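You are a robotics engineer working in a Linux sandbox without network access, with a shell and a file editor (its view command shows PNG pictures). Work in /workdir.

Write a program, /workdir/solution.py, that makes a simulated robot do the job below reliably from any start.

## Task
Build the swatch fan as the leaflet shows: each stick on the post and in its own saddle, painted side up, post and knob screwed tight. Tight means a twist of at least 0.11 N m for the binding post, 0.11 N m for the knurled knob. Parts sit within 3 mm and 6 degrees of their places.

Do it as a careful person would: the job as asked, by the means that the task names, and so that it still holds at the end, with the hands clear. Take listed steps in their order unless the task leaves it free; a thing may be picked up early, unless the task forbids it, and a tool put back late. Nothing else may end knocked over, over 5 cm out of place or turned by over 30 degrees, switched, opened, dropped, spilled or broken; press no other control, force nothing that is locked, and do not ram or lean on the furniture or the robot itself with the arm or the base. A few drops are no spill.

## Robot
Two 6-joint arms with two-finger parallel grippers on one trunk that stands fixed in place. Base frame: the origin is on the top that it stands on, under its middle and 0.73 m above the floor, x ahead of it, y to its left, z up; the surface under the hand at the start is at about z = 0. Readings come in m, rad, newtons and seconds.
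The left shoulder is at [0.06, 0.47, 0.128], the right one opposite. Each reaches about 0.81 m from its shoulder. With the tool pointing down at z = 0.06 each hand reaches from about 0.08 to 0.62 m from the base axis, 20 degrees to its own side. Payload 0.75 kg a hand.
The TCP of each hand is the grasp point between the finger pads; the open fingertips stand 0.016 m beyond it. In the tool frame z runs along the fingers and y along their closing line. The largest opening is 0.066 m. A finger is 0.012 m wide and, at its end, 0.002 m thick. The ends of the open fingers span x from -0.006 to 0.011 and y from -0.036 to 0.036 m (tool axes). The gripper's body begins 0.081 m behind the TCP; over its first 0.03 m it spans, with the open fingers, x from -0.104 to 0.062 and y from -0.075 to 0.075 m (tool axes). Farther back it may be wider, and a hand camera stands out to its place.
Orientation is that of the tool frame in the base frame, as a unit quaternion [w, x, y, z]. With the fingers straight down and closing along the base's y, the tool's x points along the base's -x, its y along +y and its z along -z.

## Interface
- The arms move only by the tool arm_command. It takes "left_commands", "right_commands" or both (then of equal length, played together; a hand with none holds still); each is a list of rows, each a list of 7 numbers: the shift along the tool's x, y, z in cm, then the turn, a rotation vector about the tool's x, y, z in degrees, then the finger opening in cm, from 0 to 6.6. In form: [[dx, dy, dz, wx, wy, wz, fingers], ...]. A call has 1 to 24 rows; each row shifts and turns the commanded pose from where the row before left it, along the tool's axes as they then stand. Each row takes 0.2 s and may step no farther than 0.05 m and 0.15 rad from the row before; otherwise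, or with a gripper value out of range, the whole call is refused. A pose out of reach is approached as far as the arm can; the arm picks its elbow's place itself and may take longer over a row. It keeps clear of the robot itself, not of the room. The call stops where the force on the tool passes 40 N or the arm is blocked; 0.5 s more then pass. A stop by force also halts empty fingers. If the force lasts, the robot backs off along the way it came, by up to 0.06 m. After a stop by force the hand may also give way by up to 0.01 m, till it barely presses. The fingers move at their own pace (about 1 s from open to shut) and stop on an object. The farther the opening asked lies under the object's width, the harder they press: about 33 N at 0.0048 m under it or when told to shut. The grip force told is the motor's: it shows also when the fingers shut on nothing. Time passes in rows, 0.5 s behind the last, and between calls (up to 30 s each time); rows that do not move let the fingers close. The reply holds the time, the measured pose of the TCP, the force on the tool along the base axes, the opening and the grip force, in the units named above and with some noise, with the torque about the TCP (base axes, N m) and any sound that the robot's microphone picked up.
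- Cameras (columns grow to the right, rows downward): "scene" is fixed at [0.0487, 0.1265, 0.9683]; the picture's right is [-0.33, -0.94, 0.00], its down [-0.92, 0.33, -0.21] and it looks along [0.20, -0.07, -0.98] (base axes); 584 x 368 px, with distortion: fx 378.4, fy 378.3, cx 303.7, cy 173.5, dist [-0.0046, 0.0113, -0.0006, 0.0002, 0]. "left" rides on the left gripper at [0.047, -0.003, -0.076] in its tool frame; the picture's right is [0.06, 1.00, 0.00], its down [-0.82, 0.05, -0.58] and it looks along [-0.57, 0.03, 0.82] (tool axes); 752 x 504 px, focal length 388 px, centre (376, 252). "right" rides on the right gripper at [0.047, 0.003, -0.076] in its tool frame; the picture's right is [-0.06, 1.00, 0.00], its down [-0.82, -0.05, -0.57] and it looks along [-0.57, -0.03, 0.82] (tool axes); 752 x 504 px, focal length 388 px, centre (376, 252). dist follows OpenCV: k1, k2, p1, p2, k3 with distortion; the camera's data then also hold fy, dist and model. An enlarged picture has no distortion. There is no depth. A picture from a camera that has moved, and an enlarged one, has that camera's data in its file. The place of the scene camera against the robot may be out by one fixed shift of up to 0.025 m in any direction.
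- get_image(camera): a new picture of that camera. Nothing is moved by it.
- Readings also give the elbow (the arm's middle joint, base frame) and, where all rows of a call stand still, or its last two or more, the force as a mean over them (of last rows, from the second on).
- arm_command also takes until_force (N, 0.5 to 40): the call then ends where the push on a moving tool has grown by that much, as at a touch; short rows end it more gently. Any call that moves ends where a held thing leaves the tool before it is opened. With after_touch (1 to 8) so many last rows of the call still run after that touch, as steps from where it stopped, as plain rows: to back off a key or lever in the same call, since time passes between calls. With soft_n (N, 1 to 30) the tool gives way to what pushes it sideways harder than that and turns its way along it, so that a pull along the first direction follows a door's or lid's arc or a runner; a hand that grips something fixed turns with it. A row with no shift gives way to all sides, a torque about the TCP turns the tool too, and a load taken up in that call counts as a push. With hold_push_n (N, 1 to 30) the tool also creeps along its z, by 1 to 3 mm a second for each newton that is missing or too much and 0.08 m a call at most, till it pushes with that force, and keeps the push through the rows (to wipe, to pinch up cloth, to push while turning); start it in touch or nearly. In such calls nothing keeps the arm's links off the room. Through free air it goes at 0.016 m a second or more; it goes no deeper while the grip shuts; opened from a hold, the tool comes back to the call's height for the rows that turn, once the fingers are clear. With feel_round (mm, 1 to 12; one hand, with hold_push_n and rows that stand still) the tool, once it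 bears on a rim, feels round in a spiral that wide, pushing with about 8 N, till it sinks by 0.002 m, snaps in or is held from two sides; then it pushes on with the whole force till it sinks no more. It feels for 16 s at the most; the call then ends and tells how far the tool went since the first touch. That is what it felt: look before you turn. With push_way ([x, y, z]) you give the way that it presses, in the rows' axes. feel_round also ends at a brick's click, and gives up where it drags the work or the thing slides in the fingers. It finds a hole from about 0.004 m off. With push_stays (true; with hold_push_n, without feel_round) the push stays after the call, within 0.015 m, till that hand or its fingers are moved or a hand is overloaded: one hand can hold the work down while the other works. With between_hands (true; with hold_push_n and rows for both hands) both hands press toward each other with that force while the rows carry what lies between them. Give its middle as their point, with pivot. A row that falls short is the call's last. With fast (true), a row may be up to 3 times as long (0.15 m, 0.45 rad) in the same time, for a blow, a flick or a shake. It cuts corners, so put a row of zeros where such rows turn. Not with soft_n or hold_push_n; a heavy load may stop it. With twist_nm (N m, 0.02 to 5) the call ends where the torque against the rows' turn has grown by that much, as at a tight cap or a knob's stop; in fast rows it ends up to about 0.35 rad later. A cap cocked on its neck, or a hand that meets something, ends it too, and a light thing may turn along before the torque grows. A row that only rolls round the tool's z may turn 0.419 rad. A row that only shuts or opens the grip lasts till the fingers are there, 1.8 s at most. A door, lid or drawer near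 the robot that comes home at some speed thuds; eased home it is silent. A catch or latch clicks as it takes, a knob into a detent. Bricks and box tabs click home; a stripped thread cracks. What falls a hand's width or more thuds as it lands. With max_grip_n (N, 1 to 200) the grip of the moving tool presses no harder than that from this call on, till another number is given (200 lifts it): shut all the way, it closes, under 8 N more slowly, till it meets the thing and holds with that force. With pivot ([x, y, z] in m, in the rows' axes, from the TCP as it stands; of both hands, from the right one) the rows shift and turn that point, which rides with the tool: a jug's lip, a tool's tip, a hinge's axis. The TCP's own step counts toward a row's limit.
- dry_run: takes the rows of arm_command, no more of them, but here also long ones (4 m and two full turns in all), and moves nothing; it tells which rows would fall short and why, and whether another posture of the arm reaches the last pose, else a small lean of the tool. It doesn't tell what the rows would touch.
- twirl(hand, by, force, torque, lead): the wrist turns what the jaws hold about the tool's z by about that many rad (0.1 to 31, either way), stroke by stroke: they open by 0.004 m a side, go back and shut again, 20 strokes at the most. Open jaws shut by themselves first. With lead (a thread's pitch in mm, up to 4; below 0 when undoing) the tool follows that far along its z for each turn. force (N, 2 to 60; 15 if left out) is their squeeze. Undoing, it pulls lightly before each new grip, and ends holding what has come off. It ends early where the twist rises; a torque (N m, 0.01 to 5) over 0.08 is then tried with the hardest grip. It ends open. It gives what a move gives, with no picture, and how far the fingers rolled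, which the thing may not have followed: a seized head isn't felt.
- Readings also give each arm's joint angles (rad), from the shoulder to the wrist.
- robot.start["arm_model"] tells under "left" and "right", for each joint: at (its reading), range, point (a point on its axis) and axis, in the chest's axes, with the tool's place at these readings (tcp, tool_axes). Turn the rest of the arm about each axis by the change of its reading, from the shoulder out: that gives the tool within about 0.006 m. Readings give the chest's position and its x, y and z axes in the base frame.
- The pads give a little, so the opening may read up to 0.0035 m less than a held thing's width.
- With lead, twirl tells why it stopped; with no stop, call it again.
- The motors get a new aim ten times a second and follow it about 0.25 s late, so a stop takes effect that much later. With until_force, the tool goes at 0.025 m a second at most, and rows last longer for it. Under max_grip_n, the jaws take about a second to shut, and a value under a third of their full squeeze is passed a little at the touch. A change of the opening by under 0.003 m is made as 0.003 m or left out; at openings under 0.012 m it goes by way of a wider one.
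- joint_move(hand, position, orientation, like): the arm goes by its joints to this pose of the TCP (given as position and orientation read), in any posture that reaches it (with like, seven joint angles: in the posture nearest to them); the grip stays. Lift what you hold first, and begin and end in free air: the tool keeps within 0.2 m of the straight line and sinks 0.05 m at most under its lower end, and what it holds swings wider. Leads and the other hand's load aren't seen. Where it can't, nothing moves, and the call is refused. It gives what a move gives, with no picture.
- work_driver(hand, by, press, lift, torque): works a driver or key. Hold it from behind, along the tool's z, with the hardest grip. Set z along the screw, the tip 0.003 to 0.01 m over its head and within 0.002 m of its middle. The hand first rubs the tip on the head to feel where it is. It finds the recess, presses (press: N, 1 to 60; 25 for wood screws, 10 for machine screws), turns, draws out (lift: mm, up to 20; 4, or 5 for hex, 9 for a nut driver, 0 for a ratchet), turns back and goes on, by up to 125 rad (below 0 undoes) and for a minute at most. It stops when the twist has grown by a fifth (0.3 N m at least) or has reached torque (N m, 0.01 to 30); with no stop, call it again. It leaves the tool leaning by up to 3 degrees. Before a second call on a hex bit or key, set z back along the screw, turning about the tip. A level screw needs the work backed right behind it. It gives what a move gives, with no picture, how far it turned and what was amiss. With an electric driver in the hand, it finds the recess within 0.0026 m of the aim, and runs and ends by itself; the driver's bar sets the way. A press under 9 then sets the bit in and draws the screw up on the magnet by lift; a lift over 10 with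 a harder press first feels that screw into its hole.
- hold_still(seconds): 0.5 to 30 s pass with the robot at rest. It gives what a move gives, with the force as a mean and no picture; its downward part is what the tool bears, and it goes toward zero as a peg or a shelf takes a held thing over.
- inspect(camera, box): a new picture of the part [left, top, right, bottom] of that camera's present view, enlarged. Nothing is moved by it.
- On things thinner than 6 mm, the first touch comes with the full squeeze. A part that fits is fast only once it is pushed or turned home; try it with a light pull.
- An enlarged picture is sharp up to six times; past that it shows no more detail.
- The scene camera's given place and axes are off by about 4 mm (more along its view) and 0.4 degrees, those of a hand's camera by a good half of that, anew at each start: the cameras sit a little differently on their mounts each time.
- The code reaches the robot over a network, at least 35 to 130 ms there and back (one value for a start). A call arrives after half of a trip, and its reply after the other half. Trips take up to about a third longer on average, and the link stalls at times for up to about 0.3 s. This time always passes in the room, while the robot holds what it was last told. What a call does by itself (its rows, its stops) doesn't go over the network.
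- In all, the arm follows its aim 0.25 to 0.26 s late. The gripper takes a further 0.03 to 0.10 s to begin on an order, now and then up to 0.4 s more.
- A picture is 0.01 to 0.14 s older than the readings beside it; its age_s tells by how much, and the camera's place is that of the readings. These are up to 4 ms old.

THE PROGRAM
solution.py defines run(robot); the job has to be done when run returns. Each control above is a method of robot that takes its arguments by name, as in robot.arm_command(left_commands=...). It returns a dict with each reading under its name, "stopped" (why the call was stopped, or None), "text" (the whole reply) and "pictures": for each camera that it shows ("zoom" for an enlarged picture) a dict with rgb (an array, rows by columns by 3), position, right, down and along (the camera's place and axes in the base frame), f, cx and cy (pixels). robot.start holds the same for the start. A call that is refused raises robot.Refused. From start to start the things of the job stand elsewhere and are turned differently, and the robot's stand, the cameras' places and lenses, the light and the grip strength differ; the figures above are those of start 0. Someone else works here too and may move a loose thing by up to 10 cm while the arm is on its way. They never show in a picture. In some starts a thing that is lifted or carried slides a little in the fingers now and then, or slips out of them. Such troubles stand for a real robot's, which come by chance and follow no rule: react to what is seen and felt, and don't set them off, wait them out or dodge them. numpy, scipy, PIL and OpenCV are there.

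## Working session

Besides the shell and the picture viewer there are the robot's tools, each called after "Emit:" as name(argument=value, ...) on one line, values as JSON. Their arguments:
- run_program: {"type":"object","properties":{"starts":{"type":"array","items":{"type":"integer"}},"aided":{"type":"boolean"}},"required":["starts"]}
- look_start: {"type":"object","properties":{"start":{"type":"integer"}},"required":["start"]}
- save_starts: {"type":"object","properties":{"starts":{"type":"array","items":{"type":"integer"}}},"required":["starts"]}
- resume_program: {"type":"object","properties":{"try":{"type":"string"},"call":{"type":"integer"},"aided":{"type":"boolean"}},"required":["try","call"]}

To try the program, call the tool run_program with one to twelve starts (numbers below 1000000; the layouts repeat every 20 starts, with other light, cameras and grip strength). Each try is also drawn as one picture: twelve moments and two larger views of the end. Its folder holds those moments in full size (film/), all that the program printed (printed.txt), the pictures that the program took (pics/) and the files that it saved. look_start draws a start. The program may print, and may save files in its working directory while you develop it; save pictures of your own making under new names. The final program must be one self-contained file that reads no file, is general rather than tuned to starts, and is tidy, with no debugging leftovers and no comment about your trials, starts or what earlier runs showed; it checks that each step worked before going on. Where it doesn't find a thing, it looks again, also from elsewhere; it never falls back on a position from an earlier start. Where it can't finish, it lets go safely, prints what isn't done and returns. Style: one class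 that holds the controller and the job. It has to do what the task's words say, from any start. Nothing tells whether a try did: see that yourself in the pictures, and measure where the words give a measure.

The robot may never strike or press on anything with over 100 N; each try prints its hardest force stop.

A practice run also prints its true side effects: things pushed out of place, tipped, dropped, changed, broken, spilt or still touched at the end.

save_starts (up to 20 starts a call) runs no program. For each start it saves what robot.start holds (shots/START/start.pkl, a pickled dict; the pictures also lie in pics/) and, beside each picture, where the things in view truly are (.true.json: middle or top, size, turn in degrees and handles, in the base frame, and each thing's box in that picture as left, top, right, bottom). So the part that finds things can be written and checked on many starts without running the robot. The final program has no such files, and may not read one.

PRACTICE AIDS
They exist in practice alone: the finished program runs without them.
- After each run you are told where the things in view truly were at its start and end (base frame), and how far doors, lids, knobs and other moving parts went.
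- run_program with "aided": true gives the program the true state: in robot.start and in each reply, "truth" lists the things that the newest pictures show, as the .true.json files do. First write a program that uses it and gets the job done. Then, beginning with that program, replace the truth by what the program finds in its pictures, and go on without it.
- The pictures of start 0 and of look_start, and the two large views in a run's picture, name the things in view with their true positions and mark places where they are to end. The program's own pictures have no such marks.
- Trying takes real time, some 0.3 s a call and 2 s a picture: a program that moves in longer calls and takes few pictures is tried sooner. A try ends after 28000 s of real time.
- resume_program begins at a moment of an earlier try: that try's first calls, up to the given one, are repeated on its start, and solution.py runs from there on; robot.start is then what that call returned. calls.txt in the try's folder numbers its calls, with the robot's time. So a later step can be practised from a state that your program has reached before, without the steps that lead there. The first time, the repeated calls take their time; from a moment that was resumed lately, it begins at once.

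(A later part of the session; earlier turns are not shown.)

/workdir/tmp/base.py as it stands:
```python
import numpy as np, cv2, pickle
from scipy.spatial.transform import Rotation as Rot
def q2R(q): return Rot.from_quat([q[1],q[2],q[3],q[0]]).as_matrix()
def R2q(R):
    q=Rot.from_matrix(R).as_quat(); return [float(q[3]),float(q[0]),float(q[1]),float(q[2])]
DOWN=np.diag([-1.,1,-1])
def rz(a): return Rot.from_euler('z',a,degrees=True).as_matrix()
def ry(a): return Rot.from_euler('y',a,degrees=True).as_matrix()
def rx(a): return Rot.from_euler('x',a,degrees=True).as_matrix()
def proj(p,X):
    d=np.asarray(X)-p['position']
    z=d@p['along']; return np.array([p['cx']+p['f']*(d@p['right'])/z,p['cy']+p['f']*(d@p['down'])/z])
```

```bash
cd /workdir; cat runs/005_start0/printed.txt | cut -c1-700; ls runs/005_start0/pics | wc -l
```

```text
jm 3.3 [-2.4  4.5 -8.1] [ 1.6  0.7 -0.5] [-4.9, 9.4, -1.2] [1.093, 0.365, 0.0, 1.393, -0.002, 1.415, 1.084] None
hold 4.9 [-2.1  4.  -8.1] [ 1.6  0.7 -0.5] [-4.2, 9.3, -1.7] [1.093, 0.365, 0.0, 1.391, -0.002, 1.415, 1.086] None
hold 6.5 [-1.7  3.9 -8. ] [ 1.5  0.7 -0.3] [-3.6, 7.6, -0.6] [1.093, 0.365, 0.0, 1.391, -0.002, 1.415, 1.086] None
hold 8.1 [-1.6  3.7 -7.9] [ 1.5  0.7 -0.3] [-3.7, 8.0, -0.9] [1.093, 0.367, 0.0, 1.389, -0.002, 1.415, 1.086] None
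hold 13.7 [-1.6  3.2 -7.9] [ 1.4  0.6 -0.5] [-2.1, 5.8, -0.8] [1.093, 0.367, 0.0, 1.388, -0.002, 1.414, 1.086] None
zero 14.6 [-1.6  3.2 -7.9] [ 1.4  0.6 -0.5] [-2.1, 4.1, -0.1] [1.093, 0.367, 0.0, 1.388, -0.002, 1.414, 1.086] None
zero 15.4 [-1.5  3.1 -7.9] [ 1.4  0.6 -0.5] [-2.4, 6.3, -1.3] [1.093, 0.367, 0.0, 1.388, -0.002, 1.414, 1.086] None
zero 16.2 [-1.5  3.1 -7.9] [ 1.4  0.6 -0.5] [-2.5, 4.8, -0.1] [1.093, 0.367, 0.0, 1.388, -0.002, 1.414, 1.086] None
ax0 1 17.0 [-1.5  3.  -7.9] [ 1.4  0.6 -0.3] [-1.0, 3.7, 0.4] [1.093, 0.368, 0.0, 1.386, -0.002, 1.414, 1.087] None
ax0 1 17.8 [-1.5  2.9 -7.9] [ 1.4  0.6 -0.2] [-0.7, 1.0, 1.0] [1.093, 0.368, 0.0, 1.386, -0.002, 1.414, 1.089] None
ax0 1 18.6 [-1.2  2.6 -7.9] [ 1.3  0.6 -0.1] [1.3, -1.9, 1.8] [1.093, 0.368, 0.0, 1.386, -0.002, 1.412, 1.091] None
ax0 1 19.4 [-2.8  1.4 -9. ] [ 1.1  0.5 -0.1] [3.9, -4.8, 3.0] [1.098, 0.368, 0.0, 1.391, -0.002, 1.407, 1.094] None
ax0 1 20.2 [-2.9  1.4 -9.1] [ 1.1  0.5 -0.1] [4.6, -5.2, 2.4] [1.098, 0.368, 0.0, 1.391, -0.002, 1.407, 1.094] None
ax0 1 21.1 [ -3.9   1.8 -10.3] [ 1.3  0.5 -0.1] [4.4, -6.1, 2.1] [1.1, 0.368, 0.0, 1.395, -0.002, 1.403, 1.098] None
ax0 1 21.9 [ -5.3   1.9 -11.5] [ 1.5  0.6 -0.1] [5.1, -7.5, 2.3] [1.101, 0.368, 0.0, 1.4, -0.002, 1.403, 1.1] None
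ax0 1 22.7 [ -5.4   1.8 -11.5] [ 1.4  0.6 -0.1] [3.2, -5.9, 1.6] [1.101, 0.368, 0.0, 1.4, -0.002, 1.401, 1.1] None
ax0 -1 23.5 [ -5.5   1.8 -11.6] [ 1.4  0.6 -0.1] [1.0, -2.1, -0.2] [1.101, 0.367, 0.0, 1.4, -0.002, 1.401, 1.1] None
ax0 -1 24.3 [ -5.5   1.8 -11.6] [ 1.4  0.6 -0.1] [3.0, -5.4, 0.6] [1.101, 0.367, 0.0, 1.4, -0.002, 1.401, 1.1] None
ax0 -1 25.1 [ -5.6   2.  -11.5] [ 1.5  0.6 -0.1] [1.2, -0.9, -0.9] [1.101, 0.367, 0.0, 1.4, -0.002, 1.403, 1.1] None
ax0 -1 25.9 [ -5.7   2.3 -11.4] [ 1.5  0.6 -0.1] [-1.4, 2.6, -2.5] [1.101, 0.367, 0.0, 1.4, -0.002, 1.403, 1.1] None
ax0 -1 26.7 [ -5.7   2.3 -11.3] [ 1.6  0.7 -0.1] [-2.6, 5.0, -1.9] [1.101, 0.367, 0.0, 1.4, -0.002, 1.405, 1.1] None
ax0 -1 27.5 [ -5.4   1.7 -10.7] [ 1.4  0.6 -0.1] [-5.0, 7.5, -2.3] [1.101, 0.367, 0.0, 1.396, -0.002, 1.405, 1.1] None
ax0 -1 28.3 [ -4.8   1.8 -10. ] [ 1.4  0.6 -0.1] [-5.0, 6.8, -3.4] [1.101, 0.367, 0.0, 1.395, -0.002, 1.407, 1.098] None
ax0 -1 29.1 [-4.3  2.  -9.9] [ 1.4  0.6 -0.2] [-4.7, 6.6, -2.5] [1.1, 0.367, 0.0, 1.395, -0.002, 1.407, 1.096] None
ax0 -1 29.9 [-2.8  2.1 -8.9] [ 1.3  0.5 -0.2] [-5.0, 8.7, -1.7] [1.096, 0.367, 0.0, 1.391, -0.002, 1.408, 1.093] None
ax0 -1 30.7 [-2.4  2.2 -8.8] [ 1.3  0.5 -0.2] [-6.0, 8.7, -3.0] [1.096, 0.367, 0.0, 1.391, -0.002, 1.408, 1.091] None
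ax0 -1 31.5 [-0.8  2.2 -8.1] [ 1.1  0.5 -0.2] [-5.2, 9.2, -1.1] [1.093, 0.368, 0.0, 1.386, -0.002, 1.41, 1.089] None
ax0 -1 32.3 [-0.6  2.2 -8.1] [ 1.1  0.5 -0.2] [-5.2, 7.8, -1.2] [1.093, 0.37, 0.0, 1.386, -0.002, 1.41, 1.087] None
ax0 1 33.1 [-0.3  2.2 -8.2] [ 1.1  0.5 -0.2] [-2.8, 4.7, 0.1] [1.093, 0.37, 0.0, 1.386, -0.002, 1.41, 1.087] None
ax0 1 33.9 [-0.2  1.9 -8.2] [ 1.1  0.5 -0.2] [-1.5, 0.2, 1.8] [1.091, 0.37, 0.0, 1.386, -0.002, 1.408, 1.087] None
ax0 1 34.7 [-0.1  1.7 -8.3] [ 1.1  0.5 -0.2] [0.8, -1.9, 2.6] [1.091, 0.37, 0.0, 1.386, -0.002, 1.408, 1.087] None
ax0 1 35.5 [ 0.   1.6 -8.3] [ 1.1  0.3 -0.2] [2.2, -3.2, 3.0] [1.091, 0.37, 0.0, 1.386, -0.002, 1.407, 1.087] None
ax1 1 36.3 [-0.3  1.7 -9.2] [ 1.1  0.5 -0.2] [3.0, -4.6, 2.3] [1.091, 0.37, 0.0, 1.388, -0.002, 1.405, 1.087] None
ax1 1 37.1 [ -0.5   2.4 -10.4] [ 1.3  0.6 -0.2] [3.3, -7.2, 1.4] [1.093, 0.37, 0.0, 1.391, -0.002, 1.405, 1.087] None
ax1 1 37.9 [ -0.8   3.6 -11.7] [ 1.4  0.6 -0.2] [4.2, -7.6, 1.5] [1.093, 0.37, 0.0, 1.396, -0.002, 1.403, 1.087] None
ax1 1 38.7 [ -0.9   3.7 -11.8] [ 1.5  0.6 -0.2] [3.8, -8.8, 1.0] [1.093, 0.37, 0.0, 1.398, -0.002, 1.403, 1.087] None
ax1 1 39.5 [ -1.8   4.9 -14.1] [ 1.7  0.8 -0.2] [5.2, -10.9, 0.3] [1.091, 0.37, 0.0, 1.405, -0.002, 1.401, 1.087] None
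ax1 1 40.3 [ -2.4   5.8 -14.7] [ 1.8  0.8 -0.2] [4.5, -12.1, 0.1] [1.091, 0.368, 0.0, 1.41, -0.002, 1.4, 1.087] None
ax1 1 41.1 [ -2.6   6.2 -14.4] [ 1.8  0.8 -0.2] [5.6, -10.8, 0.7] [1.091, 0.367, 0.0, 1.412, -0.002, 1.4, 1.087] None
ax1 1 41.9 [ -2.4   7.4 -14.3] [ 1.8  0.8 -0.2] [4.5, -11.3, 0.1] [1.091, 0.361, 0.0, 1.417, -0.002, 1.398, 1.086] None
ax1 -1 42.7 [ -2.4   7.5 -14.2] [ 1.8  0.8 -0.2] [2.0, -6.1, -1.5] [1.091, 0.361, 0.0, 1.417, -0.002, 1.398, 1.086] None
ax1 -1 43.5 [ -2.3   7.5 -14.1] [ 1.8  0.8 -0.2] [2.1, -4.0, -2.1] [1.091, 0.361, 0.0, 1.417, -0.002, 1.398, 1.086] None
ax1 -1 44.4 [ -2.3   7.6 -14. ] [ 1.8  0.8 -0.2] [-2.4, 3.8, -2.3] [1.091, 0.361, 0.0, 1.417, -0.002, 1.398, 1.086] None
ax1 -1 45.1 [ -2.1   6.8 -11.8] [ 1.6  0.7 -0.2] [-3.4, 5.7, -3.7] [1.091, 0.361, 0.0, 1.41, -0.002, 1.401, 1.086] None
ax1 -1 46.0 [ -1.7   6.1 -10.7] [ 1.5  0.7 -0.2] [-3.8, 5.8, -3.3] [1.091, 0.361, 0.0, 1.407, -0.002, 1.403, 1.086] None
ax1 -1 46.8 [ -1.5   5.9 -10.4] [ 1.4  0.6 -0.2] [-4.1, 7.6, -2.9] [1.091, 0.361, 0.0, 1.405, -0.002, 1.403, 1.086] None
ax1 -1 47.6 [-1.2  4.9 -9.1] [ 1.3  0.5 -0.2] [-3.8, 10.3, -2.9] [1.091, 0.361, 0.0, 1.4, -0.002, 1.403, 1.086] None
ax1 -1 48.4 [-0.7  4.1 -8.5] [ 1.3  0.5 -0.2] [-4.2, 9.2, -1.5] [1.091, 0.361, 0.0, 1.398, -0.002, 1.405, 1.086] None
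ax1 -1 49.2 [-0.3  3.5 -8.6] [ 1.3  0.5 -0.2] [-4.4, 8.2, -2.6] [1.091, 0.365, 0.0, 1.395, -0.002, 1.407, 1.086] None
ax1 -1 50.0 [ 0.  3. -9.] [ 1.3  0.5 -0.2] [-4.9, 10.5, -2.0] [1.091, 0.367, 0.0, 1.391, -0.002, 1.407, 1.087] None
ax1 -1 50.8 [ 0.3  2.6 -8.4] [ 1.3  0.5 -0.2] [-4.5, 10.3, -2.3] [1.091, 0.37, 0.0, 1.386, -0.002, 1.41, 1.087] None
ax1 -1 51.6 [ 0.3  0.9 -8.4] [ 1.3  0.5 -0.1] [-4.2, 10.6, -2.3] [1.091, 0.374, 0.0, 1.379, -0.002, 1.412, 1.089] None
ax1 1 52.4 [ 0.3  0.8 -8.4] [ 1.3  0.5 -0.1] [-3.8, 9.6, -2.1] [1.093, 0.374, 0.0, 1.377, -0.002, 1.412, 1.089] None
ax1 1 53.2 [ 0.3  0.7 -8.3] [ 1.3  0.5 -0.1] [-1.3, 1.6, 1.0] [1.093, 0.374, 0.0, 1.377, -0.002, 1.412, 1.089] None
ax1 1 54.0 [ 0.4  0.5 -8.4] [ 1.1  0.5 -0.1] [1.2, -1.5, 1.1] [1.093, 0.375, 0.0, 1.377, -0.002, 1.41, 1.089] None
ax1 1 54.8 [ 0.3  0.7 -8.9] [ 1.1  0.5 -0.2] [2.5, -5.3, 2.5] [1.093, 0.375, 0.0, 1.381, -0.002, 1.408, 1.089] None
ax2 1 55.6 [  0.2   0.9 -10.1] [ 1.3  0.5 -0.2] [3.2, -5.3, 2.4] [1.093, 0.375, 0.0, 1.384, -0.002, 1.405, 1.089] None
ax2 1 56.4 [ -0.2   1.1 -11.4] [ 1.3  0.5 -0.2] [3.6, -5.1, 1.7] [1.093, 0.374, 0.0, 1.388, -0.002, 1.401, 1.089] None
ax2 1 57.2 [ -0.3   1.5 -12.6] [ 1.3  0.5 -0.2] [3.1, -5.4, 1.1] [1.093, 0.374, 0.0, 1.393, -0.002, 1.398, 1.089] None
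ax2 1 58.0 [ -0.3   1.5 -12.7] [ 1.3  0.5 -0.2] [3.0, -3.8, 2.0] [1.093, 0.374, 0.0, 1.393, -0.002, 1.398, 1.089] None
ax2 1 58.8 [ -0.2   1.3 -13.1] [ 1.1  0.5 -0.2] [3.5, -5.1, 2.0] [1.093, 0.374, 0.0, 1.395, -0.002, 1.395, 1.089] None
ax2 1 59.6 [ -0.2   1.3 -13.2] [ 1.1  0.5 -0.2] [2.3, -3.1, 2.6] [1.093, 0.374, 0.0, 1.395, -0.002, 1.395, 1.089] None
ax2 1 60.4 [ -0.1   1.1 -13.7] [ 1.   0.3 -0.2] [1.4, -4.6, 2.8] [1.093, 0.374, 0.0, 1.396, -0.002, 1.391, 1.089] None
ax2 1 61.2 [  0.3   0.7 -14.3] [ 0.9  0.3 -0.2] [1.5, -3.6, 1.9] [1.093, 0.374, 0.0, 1.398, -0.002, 1.388, 1.089] None
ax2 -1 62.0 [  0.2   0.7 -14.5] [ 0.9  0.3 -0.2] [1.1, -3.1, 0.5] [1.093, 0.374, 0.0, 1.398, -0.002, 1.388, 1.089] None
ax2 -1 62.8 [ -0.4   1.5 -14.5] [ 1.1  0.5 -0.2] [-1.4, 1.3, 0.1] [1.093, 0.374, 0.0, 1.398, -0.002, 1.391, 1.089] None
ax2 -1 63.6 [ -0.6   1.9 -14.5] [ 1.3  0.5 -0.2] [-0.8, 1.4, -0.8] [1.093, 0.374, 0.0, 1.398, -0.002, 1.393, 1.089] None
ax2 -1 64.4 [ -0.6   1.9 -14.5] [ 1.3  0.5 -0.2] [-0.8, 1.6, -1.0] [1.093, 0.374, 0.0, 1.398, -0.002, 1.393, 1.089] None
ax2 -1 65.3 [ -0.6   2.5 -14.5] [ 1.4  0.6 -0.2] [0.3, 0.4, -0.4] [1.093, 0.374, 0.0, 1.398, -0.002, 1.396, 1.089] None
ax2 -1 66.1 [ -1.2   2.9 -14.1] [ 1.6  0.7 -0.2] [-3.0, 4.6, -3.3] [1.093, 0.374, 0.0, 1.398, -0.002, 1.4, 1.089] None
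ax2 -1 66.9 [ -1.2   3.1 -13.6] [ 1.6  0.7 -0.2] [-2.6, 5.3, -2.8] [1.093, 0.374, 0.0, 1.396, -0.002, 1.403, 1.089] None
ax2 -1 67.7 [ -1.    2.6 -11.9] [ 1.6  0.7 -0.2] [-3.4, 6.6, -2.8] [1.093, 0.374, 0.0, 1.391, -0.002, 1.407, 1.089] None
ax2 -1 68.5 [ -1.2   2.9 -11.7] [ 1.7  0.8 -0.2] [-2.0, 3.2, -2.5] [1.093, 0.374, 0.0, 1.391, -0.002, 1.408, 1.089] None
ax2 -1 69.3 [ -1.1   2.8 -11.6] [ 1.7  0.7 -0.2] [-1.1, 4.1, -2.1] [1.093, 0.374, 0.0, 1.389, -0.002, 1.41, 1.089] None
ax2 -1 70.1 [ -1.4   3.4 -11.7] [ 1.8  0.8 -0.2] [-1.5, 3.6, -3.4] [1.093, 0.374, 0.0, 1.389, -0.002, 1.414, 1.089] None
ax2 -1 70.9 [-1.3  2.8 -9.8] [ 1.8  0.8 -0.2] [-1.3, 4.6, -2.7] [1.093, 0.374, 0.0, 1.382, -0.002, 1.419, 1.089] None
ax2 1 71.7 [-1.3  2.7 -9.7] [ 1.8  0.8 -0.2] [-2.1, 4.1, -2.6] [1.093, 0.374, 0.0, 1.382, -0.002, 1.419, 1.089] None
ax2 1 72.5 [-1.3  2.6 -9.5] [ 1.7  0.8 -0.2] [-1.7, 2.2, -1.7] [1.093, 0.374, 0.0, 1.382, -0.002, 1.419, 1.089] None
ax2 1 73.3 [-0.5  1.6 -9.6] [ 1.4  0.6 -0.2] [1.5, -2.7, 0.5] [1.093, 0.374, 0.0, 1.382, -0.002, 1.412, 1.089] None
ax2 1 74.1 [-0.2  1.2 -9.9] [ 1.1  0.5 -0.2] [2.8, -6.4, 1.9] [1.093, 0.374, 0.0, 1.384, -0.002, 1.407, 1.089] None
ax3 1 74.9 [ -1.1   0.6 -11.7] [ 1.   0.7 -0.1] [3.7, -7.3, 0.4] [1.093, 0.374, 0.0, 1.389, 0.003, 1.398, 1.089] None
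ax3 1 75.8 [ -1.3   1.  -15.7] [ 0.9  0.6 -0.1] [4.9, -9.8, 0.2] [1.093, 0.374, 0.0, 1.403, 0.003, 1.384, 1.089] None
ax3 1 76.6 [ -1.9  -0.5 -15.6] [ 0.3  0.7 -0.2] [4.9, -11.7, 0.4] [1.093, 0.372, 0.0, 1.407, 0.01, 1.374, 1.086] None
ax3 1 77.4 [ -2.5  -0.8 -14.7] [-0.3  0.8 -0.3] [4.8, -11.7, 0.1] [1.091, 0.367, 0.0, 1.412, 0.016, 1.367, 1.082] None
ax3 -1 78.2 [ -3.5   0.9 -14.6] [ 0.2  1.1 -0.2] [1.2, -2.2, -2.6] [1.091, 0.365, 0.0, 1.414, 0.016, 1.375, 1.082] None
ax3 -1 79.0 [ -2.8   1.7 -14.6] [ 0.5  1.  -0.2] [-0.3, 0.4, -3.2] [1.091, 0.365, 0.0, 1.412, 0.014, 1.379, 1.084] None
ax3 -1 79.8 [ -1.7   3.6 -12.3] [ 1.   0.7 -0.3] [-2.2, 5.6, -2.6] [1.091, 0.365, 0.0, 1.407, 0.003, 1.393, 1.084] None
ax3 -1 80.6 [ -1.7   3.5 -10.6] [ 1.1  0.8 -0.1] [-3.4, 7.4, -2.8] [1.091, 0.365, 0.0, 1.4, 0.003, 1.4, 1.087] None
ax3 -1 81.4 [-1.   3.9 -8.6] [ 1.4  0.7 -0.1] [-4.3, 10.1, -2.4] [1.091, 0.367, 0.0, 1.391, 0.0, 1.412, 1.087] None
ax3 -1 82.2 [-0.5  4.4 -8.5] [ 1.9  0.5 -0.1] [-3.6, 10.3, -1.2] [1.091, 0.37, 0.0, 1.386, -0.007, 1.421, 1.091] None
ax3 1 83.0 [-0.2  4.3 -8.5] [ 1.9  0.5 -0.1] [-4.5, 8.4, -1.2] [1.093, 0.372, 0.0, 1.384, -0.007, 1.422, 1.091] None
ax3 1 83.8 [-0.5  2.5 -8.5] [1.5 0.6 0. ] [-1.0, 3.2, 0.5] [1.093, 0.372, 0.0, 1.384, -0.002, 1.415, 1.091] None
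ax5 1 84.6 [-0.3  2.1 -8.5] [ 1.4  0.5 -0.2] [-1.1, 2.4, 0.5] [1.093, 0.372, 0.0, 1.384, -0.002, 1.412, 1.087] None
ax5 1 85.4 [ 0.3  1.3 -8.5] [ 1.1  0.5 -0.5] [1.2, -2.8, 1.8] [1.093, 0.372, 0.0, 1.384, -0.002, 1.407, 1.084] None
ax5 1 86.2 [-0.7  1.  -8.9] [ 1.   0.6 -1.3] [0.5, -0.8, -0.1] [1.093, 0.372, 0.0, 1.384, 0.002, 1.408, 1.07] None
ax5 1 87.0 [-0.7  0.9 -9.1] [ 1.   0.6 -1.5] [2.9, -4.9, 2.4] [1.093, 0.372, 0.0, 1.384, 0.002, 1.407, 1.065] None
ax5 -1 87.8 [-0.7  1.  -9.2] [ 1.   0.6 -1.5] [2.3, -3.8, 1.7] [1.093, 0.372, 0.0, 1.384, 0.002, 1.407, 1.065] None
ax5 -1 88.6 [-0.3  1.8 -9. ] [ 1.3  0.5 -1.3] [-1.1, 4.6, -1.6] [1.093, 0.372, 0.0, 1.384, -0.002, 1.408, 1.072] None
ax5 -1 89.4 [-0.2  1.6 -9. ] [ 1.1  0.5 -0.9] [0.4, 0.1, -0.2] [1.093, 0.372, 0.0, 1.384, -0.002, 1.408, 1.075] None
ax5 -1 90.3 [-0.2  1.6 -9. ] [ 1.3  0.5 -0.3] [0.4, 2.8, -0.1] [1.093, 0.372, 0.0, 1.384, -0.002, 1.408, 1.087] None
ax5 -1 91.1 [-0.2  1.6 -9. ] [1.1 0.5 0.1] [1.4, -2.0, 0.7] [1.093, 0.372, 0.0, 1.384, -0.002, 1.408, 1.093] None
ax5 -1 91.9 [ 0.   1.1 -9.1] [1.  0.5 0.6] [1.7, -2.4, 1.3] [1.093, 0.372, 0.0, 1.384, -0.002, 1.405, 1.101] None
ax5 1 92.7 [ 0.   1.2 -9.1] [1.  0.5 0.6] [1.6, -2.8, 1.1] [1.093, 0.372, 0.0, 1.384, -0.002, 1.405, 1.101] None
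ax5 1 93.5 [-0.8  0.8 -9.2] [1.  0.6 0.2] [-1.0, 0.3, 0.7] [1.093, 0.372, 0.0, 1.386, 0.002, 1.407, 1.094] None
big0 1 94.7 [-28.1   1.7 -14.6] [1.8 0.9 0. ] [5.2, -10.5, 0.1] [1.147, 0.342, 0.0, 1.45, 0.003, 1.386, 1.145] None
hold 96.3 [-28.3   1.9 -14.5] [1.8 0.9 0. ] [5.4, -10.9, 1.3] [1.147, 0.34, 0.0, 1.452, 0.003, 1.386, 1.145] None
big0 -1 97.5 [-3.5  3.3 -8.4] [1.1 0.7 0.1] [-5.9, 10.0, -1.5] [1.094, 0.361, 0.0, 1.4, 0.003, 1.405, 1.094] None
hold 99.1 [-3.3  3.  -8.4] [1.1 0.7 0.1] [-5.6, 9.0, -2.1] [1.094, 0.361, 0.0, 1.398, 0.003, 1.405, 1.094] None
big1 1 100.3 [ -2.5  29.  -12.6] [1.6 1.1 0. ] [4.3, -10.5, 0.6] [1.065, 0.297, 0.0, 1.511, 0.003, 1.368, 1.065] None
hold 101.9 [ -2.7  29.9 -12.9] [1.6 1.1 0. ] [5.6, -9.4, 0.6] [1.065, 0.295, 0.0, 1.515, 0.003, 1.367, 1.063] None
big1 -1 103.1 [ 0.9  5.5 -8.6] [1.1 0.7 0.1] [-4.9, 10.2, -2.6] [1.084, 0.361, 0.0, 1.398, 0.003, 1.405, 1.084] None
hold 104.7 [ 0.7  4.6 -8.3] [1.1 0.7 0.1] [-3.4, 7.5, -1.5] [1.086, 0.363, 0.0, 1.395, 0.003, 1.405, 1.084] None
big2 1 105.9 [  1.8   1.5 -33.6] [0.5 0.5 0.1] [1.1, 0.6, 3.5] [1.086, 0.386, 0.0, 1.445, 0.003, 1.321, 1.086] None
hold 107.5 [  1.6   2.2 -35.2] [0.6 0.5 0.1] [1.0, -0.3, 3.2] [1.086, 0.387, 0.0, 1.45, 0.003, 1.318, 1.086] None
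big2 -1 108.7 [  0.5   4.4 -18.6] [2.2 1.3 0.1] [-0.2, 0.3, -4.5] [1.086, 0.386, 0.0, 1.395, 0.003, 1.405, 1.086] None
hold 110.3 [  0.2   3.7 -17.6] [2.2 1.1 0.1] [-0.2, 0.0, -3.8] [1.089, 0.386, 0.0, 1.391, 0.0, 1.408, 1.087] None
time: 108.7
left_position: [0.2705, 0.0694, 0.1214]
left_orientation: [-0.011, -0.001, 1.0, 0.019]
left_ft_force: [-0.2, 0.3, -4.5]
left_ft_torque: [-0.11, -0.05, -0.1]
left_opening: 0.0661
left_finger_force: 0.1
left_joint angles: [1.086, 0.386, 0.0, 1.395, 0.003, 1.405, 1.086]
left_elbow: [0.1381, 0.3211, 0.383]
right_position: [0.2505, -0.3995, 0.3469]
right_orientation: [-0.006, 0.001, 1.0, -0.003]
right_ft_force: [0.7, -0.1, 0.6]
right_ft_torque: [0.01, -0.02, 0.0]
right_opening: 0.0661
right_finger_force: 0.0
right_joint angles: [0.354, -0.422, 0.0, 1.58, -0.002, 2.0, 0.356]
right_elbow: [-0.0042, -0.4939, 0.426]
left joints allow a turn about the tool's z of: [4.014, -1.92]
chest position: [-0.0001, 0.0002, 0.128]
chest axes: [[1.0, 0.0, 0.0], [0.0, 1.0, 0.0], [0.0, 0.0, 1.0]] dict_keys(['stopped', 'text', 'time', 'left_position', 'left_orientation', 'left_ft_force', 'left_ft_torque', 'left_opening', 'left_finger_force', 'left_joint angles', 'left_elbow', 'right_position', 'right_orientation', 'right_ft_force', 'right_ft_torque', 'right_opening', 'right_finger_force', 'right_joint angles', 'right_elbow', "left joints allow a turn about the tool's z of", 'chest position', 'chest axes', 'pictures']) dict_keys([])
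{'stopped': None, 'text': 'left hand would fall short: row 2 (row 2: joint 6 at its end (1 is at the shoulder); short by 0.001 m and 0.559 rad; another posture of the arm reaches the last pose)', 'left hand would fall short': 'row 2 (row 2: joint 6 at its end (1 is at the shoulder); short by 0.001 m and 0.559 rad; another posture of the arm reaches the last pose)', 'pictures': {}}
6
```

```bash
cd /workdir; cat >> tmp/base.py <<'E'
def T_(R,p):
    T=np.eye(4); T[:3,:3]=R; T[:3,3]=p; return T
def inv(T): return T_(T[:3,:3].T,-T[:3,:3].T@T[:3,3])
def rv(R): return Rot.from_matrix(R).as_rotvec()
def ex(v): return Rot.from_rotvec(v).as_matrix()
JI=[0,1,3,4,5,6]
class Kin:
    def __init__(s,m,chest=(0,0,0.128)):
        s.q0=np.array(m['at'])[JI]; s.pt=np.array(m['point'])[JI]+chest
        a=np.array(m['axis'])[JI]; s.ax=a/np.linalg.norm(a,axis=1)[:,None]
        s.T0=T_(Rot.from_matrix(np.array(m['tool_axes']).T).as_matrix(),np.array(m['tcp'])+chest)
    def fk(s,q,jac=False):
        T=np.eye(4); ax=[];pt=[]
        for i in range(6):
            ax.append(T[:3,:3]@s.ax[i]); pt.append(T[:3,:3]@s.pt[i]+T[:3,3])
            R=ex(s.ax[i]*(q[i]-s.q0[i])); T=T@T_(R,s.pt[i]-R@s.pt[i])
        T=T@s.T0
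        if not jac: return T
        ax=np.array(ax);pt=np.array(pt)
        return T,np.vstack([np.cross(ax,T[:3,3]-pt).T,ax.T])
    def ik(s,T,q):
        q=np.array(q,float)
        for _ in range(40):
            F,J=s.fk(q,True); e=np.r_[T[:3,3]-F[:3,3],rv(T[:3,:3]@F[:3,:3].T)]
            d=np.linalg.solve(J.T@J+1e-8*np.eye(6),J.T@e); m=abs(d).max()
            q+=d*min(1,0.4/max(m,1e-12))
            if m<1e-7: break
        return q
class Rec:
    def __init__(s,robot):
        s.r=robot; s.log=[]; s.last=robot.start; s.cmd={}; s.op={'left':6.6,'right':6.6}; s.tag=''
        s.kin={h:Kin(robot.start['arm_model'][h]) for h in('left','right')} if 'arm_model' in robot.start else None
        s.model=robot.start.get('arm_model')
    def call(s,name,**k):
        r=getattr(s.r,name)(**k)
        if 'left_position' in r: s.last=r
        e={a:b for a,b in r.items() if a!='pictures'}
        e['pictures']={c:dict(p,rgb=None,png=cv2.imencode('.png',p['rgb'])[1]) for c,p in r['pictures'].items()}
        s.log.append(dict(name=name,args=k,reply=e,tag=s.tag,cmd={h:c.copy() for h,c in s.cmd.items()},last={a:b for a,b in s.last.items() if a not in('pictures','text','truth')}))
        return r
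    def save(s): pickle.dump(dict(model=s.model,log=s.log),open('log.pkl','wb'))
    def pose(s,h): return T_(q2R(s.last[h+'_orientation']),s.last[h+'_position'])
    def q(s,h): return np.array(s.last[h+'_joint angles'])[JI]
    def jm(s,h,p,R):
        s.cmd[h]=T_(R,p); return s.call('joint_move',hand=h,position=[float(x) for x in p],orientation=R2q(R))
    def path(s,h,Ts,op=None,**k):
        if op is not None: s.op[h]=op
        rows=[];C=s.cmd[h]
        for T in Ts:
            D=inv(C)@T; rows.append([float(x) for x in np.r_[D[:3,3]*100,np.degrees(rv(D[:3,:3])),s.op[h]]]); C=T
        s.cmd[h]=C
        for i in range(0,len(rows),24): r=s.call('arm_command',**{h+'_commands':rows[i:i+24]},**k)
        return r
    def go(s,h,p,R,op=None,step=0.03,**k):
        C=s.cmd[h]; w=rv(R@C[:3,:3].T); d=np.array(p)-C[:3,3]
        n=int(max(1,np.ceil(np.linalg.norm(d)/step),np.ceil(np.linalg.norm(w)/0.14)))
        return s.path(h,[T_(ex(w*t)@C[:3,:3],C[:3,3]+d*t) for t in np.arange(1,n+1)/n],op,**k)
    def grip(s,h,op,n=1,**k): return s.path(h,[s.cmd[h]]*n,op,**k)
    def pic(s,c): return s.call('get_image',camera=c)['pictures'][c]
    def zoom(s,c,p,X,hf):
        h,w=p['rgb'].shape[:2]; u,v=proj(p,X); hv=hf*h/w
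        u=np.clip(u,hf,w-hf); v=np.clip(v,hv,h-hv)
        return s.call('inspect',camera=c,box=[int(u-hf),int(v-hv),int(u+hf),int(v+hv)])['pictures']['zoom']
E
cat tmp/base.py > solution.py; cat >> solution.py <<'E'
def run(robot):
    c=Rec(robot); rng=np.random.default_rng(0)
    try:
        S=[t for t in robot.start['truth'] if t['name']=='fan stand'][0]['centre']
        stud=np.array([S[0]-0.03,S[1],0])
        park={'left':[0.25,0.42,0.3],'right':[0.25,-0.42,0.3]}
        for h in park: c.jm(h,park[h],DOWN)
        for h in ('left','right'):
            c.tag='fing'
            c.jm(h,[0.16,0.16 if h=='left' else -0.06,0.12],DOWN)
            for op in (6.6,4.5,2.6,1.2,0.0):
                c.grip(h,op); c.pic(h)
            c.grip(h,6.6)
            c.tag='stand'
            c.go(h,stud+[0,0,0.14],DOWN)
            for yaw in (0,40,77,40,0,-40,-77,-40,0):
                d=rz(yaw)@[1,0,0]
                for z in (0.14,0.10):
                    c.go(h,stud+d*0.03+[0,0,z],rz(yaw)@DOWN); c.pic(h)
                c.go(h,stud+d*0.03+[0,0,0.14],rz(yaw)@DOWN)
            for dx,dy,z in ((-0.06,0,0.2),(0.04,0.08,0.16),(0.0,-0.08,0.16),(0,0,0.25),(-0.05,0.05,0.12),(-0.05,-0.05,0.12)):
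                c.go(h,stud+[dx,dy,z],DOWN); c.pic(h)
            c.tag='small'
            p=stud+[0.02,0,0.11]; c.go(h,p,DOWN); c.pic(h)
            for ax in (0,1):
                for sg in (1,1,1,-1,-1,-1):
                    p=p+np.eye(3)[ax]*0.004*sg; c.go(h,p,DOWN); c.pic(h)
            c.go(h,stud+[0,0,0.2],DOWN)
            c.jm(h,park[h],DOWN)
    finally: c.save()
E
```

```text
(no output)
```

Emit:
run_program(starts=[0,1], aided=true)

```text
start 0: the program ran to its end; ended at 141 s after 198 calls; force stops 0; side effects: none; picture: runs/006_start0/film.png
truly, at the start (base frame, m): swatch stick middle [0.25, -0.166, 0.018], turned -74.0 degrees; swatch stick middle [0.35, 0.322, 0.018], turned 83.0 degrees; swatch stick middle [0.352, -0.139, 0.018], turned -74.0 degrees; swatch stick middle [0.245, 0.333, 0.018], turned 83.0 degrees; swatch stick middle [0.181, -0.184, 0.018], turned -76.0 degrees; swatch stick middle [0.384, 0.319, 0.018], turned 84.0 degrees; swatch stick middle [0.282, -0.157, 0.018], turned -76.0 degrees; swatch stick middle [0.279, 0.329, 0.018], turned 84.0 degrees; swatch stick middle [0.216, -0.175, 0.018], turned -75.0 degrees; swatch stick middle [0.417, 0.316, 0.018], turned 85.0 degrees; swatch stick middle [0.313, 0.326, 0.018], turned 85.0 degrees; swatch stick middle [0.317, -0.148, 0.018], turned -75.0 degrees; spacer collar middle [0.435, 0.037, 0.005], turned -106.0 degrees; binding post middle [0.14, 0.286, 0.009], turned 63.0 degrees; knurled knob middle [0.415, 0.192, 0.007], turned 21.0 degrees; fan stand middle [0.275, 0.065, 0.032], turned -90.0 degrees
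truly, at the end (base frame, m): swatch stick middle [0.25, -0.166, 0.018], turned -74.0 degrees; swatch stick middle [0.35, 0.322, 0.018], turned 83.0 degrees; swatch stick middle [0.352, -0.139, 0.018], turned -74.0 degrees; swatch stick middle [0.245, 0.333, 0.018], turned 83.0 degrees; swatch stick middle [0.181, -0.184, 0.018], turned -76.0 degrees; swatch stick middle [0.384, 0.319, 0.018], turned 84.0 degrees; swatch stick middle [0.282, -0.157, 0.018], turned -76.0 degrees; swatch stick middle [0.279, 0.329, 0.018], turned 84.0 degrees; swatch stick middle [0.216, -0.175, 0.018], turned -75.0 degrees; swatch stick middle [0.417, 0.316, 0.018], turned 85.0 degrees; swatch stick middle [0.313, 0.326, 0.018], turned 85.0 degrees; swatch stick middle [0.317, -0.148, 0.018], turned -75.0 degrees; spacer collar middle [0.435, 0.037, 0.005], turned -106.0 degrees; binding post middle [0.14, 0.286, 0.009], turned 63.0 degrees; knurled knob middle [0.415, 0.192, 0.007], turned 21.0 degrees; open polish bottle middle [0.269, -0.35, 0.033], turned -78.0 degrees

start 1: the program ran to its end; ended at 141 s after 198 calls; force stops 0; side effects: none; picture: runs/006_start1/film.png
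truly, at the start (base frame, m): swatch stick middle [0.235, -0.277, 0.018], turned -89.0 degrees; swatch stick middle [0.245, 0.166, 0.018], turned 73.0 degrees; swatch stick middle [0.34, -0.277, 0.018], turned -89.0 degrees; swatch stick middle [0.144, 0.195, 0.018], turned 73.0 degrees; swatch stick middle [0.163, -0.278, 0.018], turned -91.0 degrees; swatch stick middle [0.278, 0.157, 0.018], turned 74.0 degrees; swatch stick middle [0.268, -0.277, 0.018], turned -91.0 degrees; swatch stick middle [0.176, 0.186, 0.018], turned 74.0 degrees; swatch stick middle [0.199, -0.278, 0.018], turned -90.0 degrees; swatch stick middle [0.31, 0.148, 0.018], turned 75.0 degrees; swatch stick middle [0.209, 0.176, 0.018], turned 75.0 degrees; swatch stick middle [0.304, -0.277, 0.018], turned -90.0 degrees; spacer collar middle [0.093, -0.017, 0.005], turned 171.0 degrees; binding post middle [0.143, -0.064, 0.008], turned 117.0 degrees; knurled knob middle [0.141, -0.152, 0.007], turned -3.0 degrees; fan stand middle [0.275, -0.035, 0.032], turned -90.0 degrees
truly, at the end (base frame, m): swatch stick middle [0.235, -0.277, 0.018], turned -89.0 degrees; swatch stick middle [0.245, 0.166, 0.018], turned 73.0 degrees; swatch stick middle [0.34, -0.277, 0.018], turned -89.0 degrees; swatch stick middle [0.144, 0.195, 0.018], turned 73.0 degrees; swatch stick middle [0.163, -0.278, 0.018], turned -91.0 degrees; swatch stick middle [0.278, 0.157, 0.018], turned 74.0 degrees; swatch stick middle [0.268, -0.277, 0.018], turned -91.0 degrees; swatch stick middle [0.176, 0.186, 0.018], turned 74.0 degrees; swatch stick middle [0.199, -0.278, 0.018], turned -90.0 degrees; swatch stick middle [0.31, 0.148, 0.018], turned 75.0 degrees; swatch stick middle [0.209, 0.176, 0.018],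 turned 75.0 degrees; swatch stick middle [0.304, -0.277, 0.018], turned -90.0 degrees; spacer collar middle [0.093, -0.017, 0.005], turned 171.0 degrees; binding post middle [0.143, -0.064, 0.008], turned 117.0 degrees; knurled knob middle [0.141, -0.152, 0.007], turned -3.0 degrees; open polish bottle middle [0.269, -0.45, 0.033], turned -78.0 degrees
```

```bash
cd /workdir; ls runs runs/006*
```

```text
runs:
002_start1
003_start0
004_start0
005_start0
006_start0
006_start1

runs/006_start0:
calls.txt
film
film.png
log.pkl
pics
printed.txt
solution.py

runs/006_start1:
calls.txt
film
film.png
log.pkl
pics
printed.txt
solution.py
```

```bash
cd /workdir; cat > tmp/lg.py <<'E'
import pickle, cv2, numpy as np, sys
sys.path.insert(0,'/workdir/tmp')
from base import *
np.set_printoptions(precision=2,suppress=True,linewidth=200)
def load(run):
    d=pickle.load(open(f'/workdir/runs/{run}/log.pkl','rb')); return d
def pics(d,tag=None,cam=None):
    out=[]
    for e in d['log']:
        for c,p in e['reply']['pictures'].items():
            if (tag is None or e['tag']==tag) and (cam is None or e['args'].get('camera')==cam):
                p=dict(p); p['rgb']=cv2.imdecode(p['png'],1); p['e']=e; p['cam']=e['args'].get('camera'); out.append(p)
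    return out
def mont(ims,cols,out='/workdir/tmp/m.png',sc=1):
    ims=[cv2.resize(i,None,fx=sc,fy=sc,interpolation=cv2.INTER_AREA if sc<1 else cv2.INTER_CUBIC) for i in ims]
    h=max(i.shape[0] for i in ims); w=max(i.shape[1] for i in ims); rows=(len(ims)+cols-1)//cols
    M=np.zeros((rows*h,cols*w,3),np.uint8)
    for k,i in enumerate(ims):
        if i.ndim==2: i=np.dstack([i]*3)
        M[k//cols*h:k//cols*h+i.shape[0],k%cols*w:k%cols*w+i.shape[1]]=i
    cv2.imwrite(out,M[...,::-1])
E
python3 -c "
import sys; sys.path.insert(0,'tmp')
from lg import *
d=load('006_start0'); P=pics(d,'fing','left'); S=pics(d,'stand','left')
for p in P: print(p['e']['last']['left_opening'],p['e']['last']['left_finger_force'])
mont([p['rgb'] for p in P]+[S[5]['rgb']],2)
"
```

```text
0.0661 0.0
0.0448 0.0
0.0258 0.0
0.0122 0.1
0.0 26.2
```

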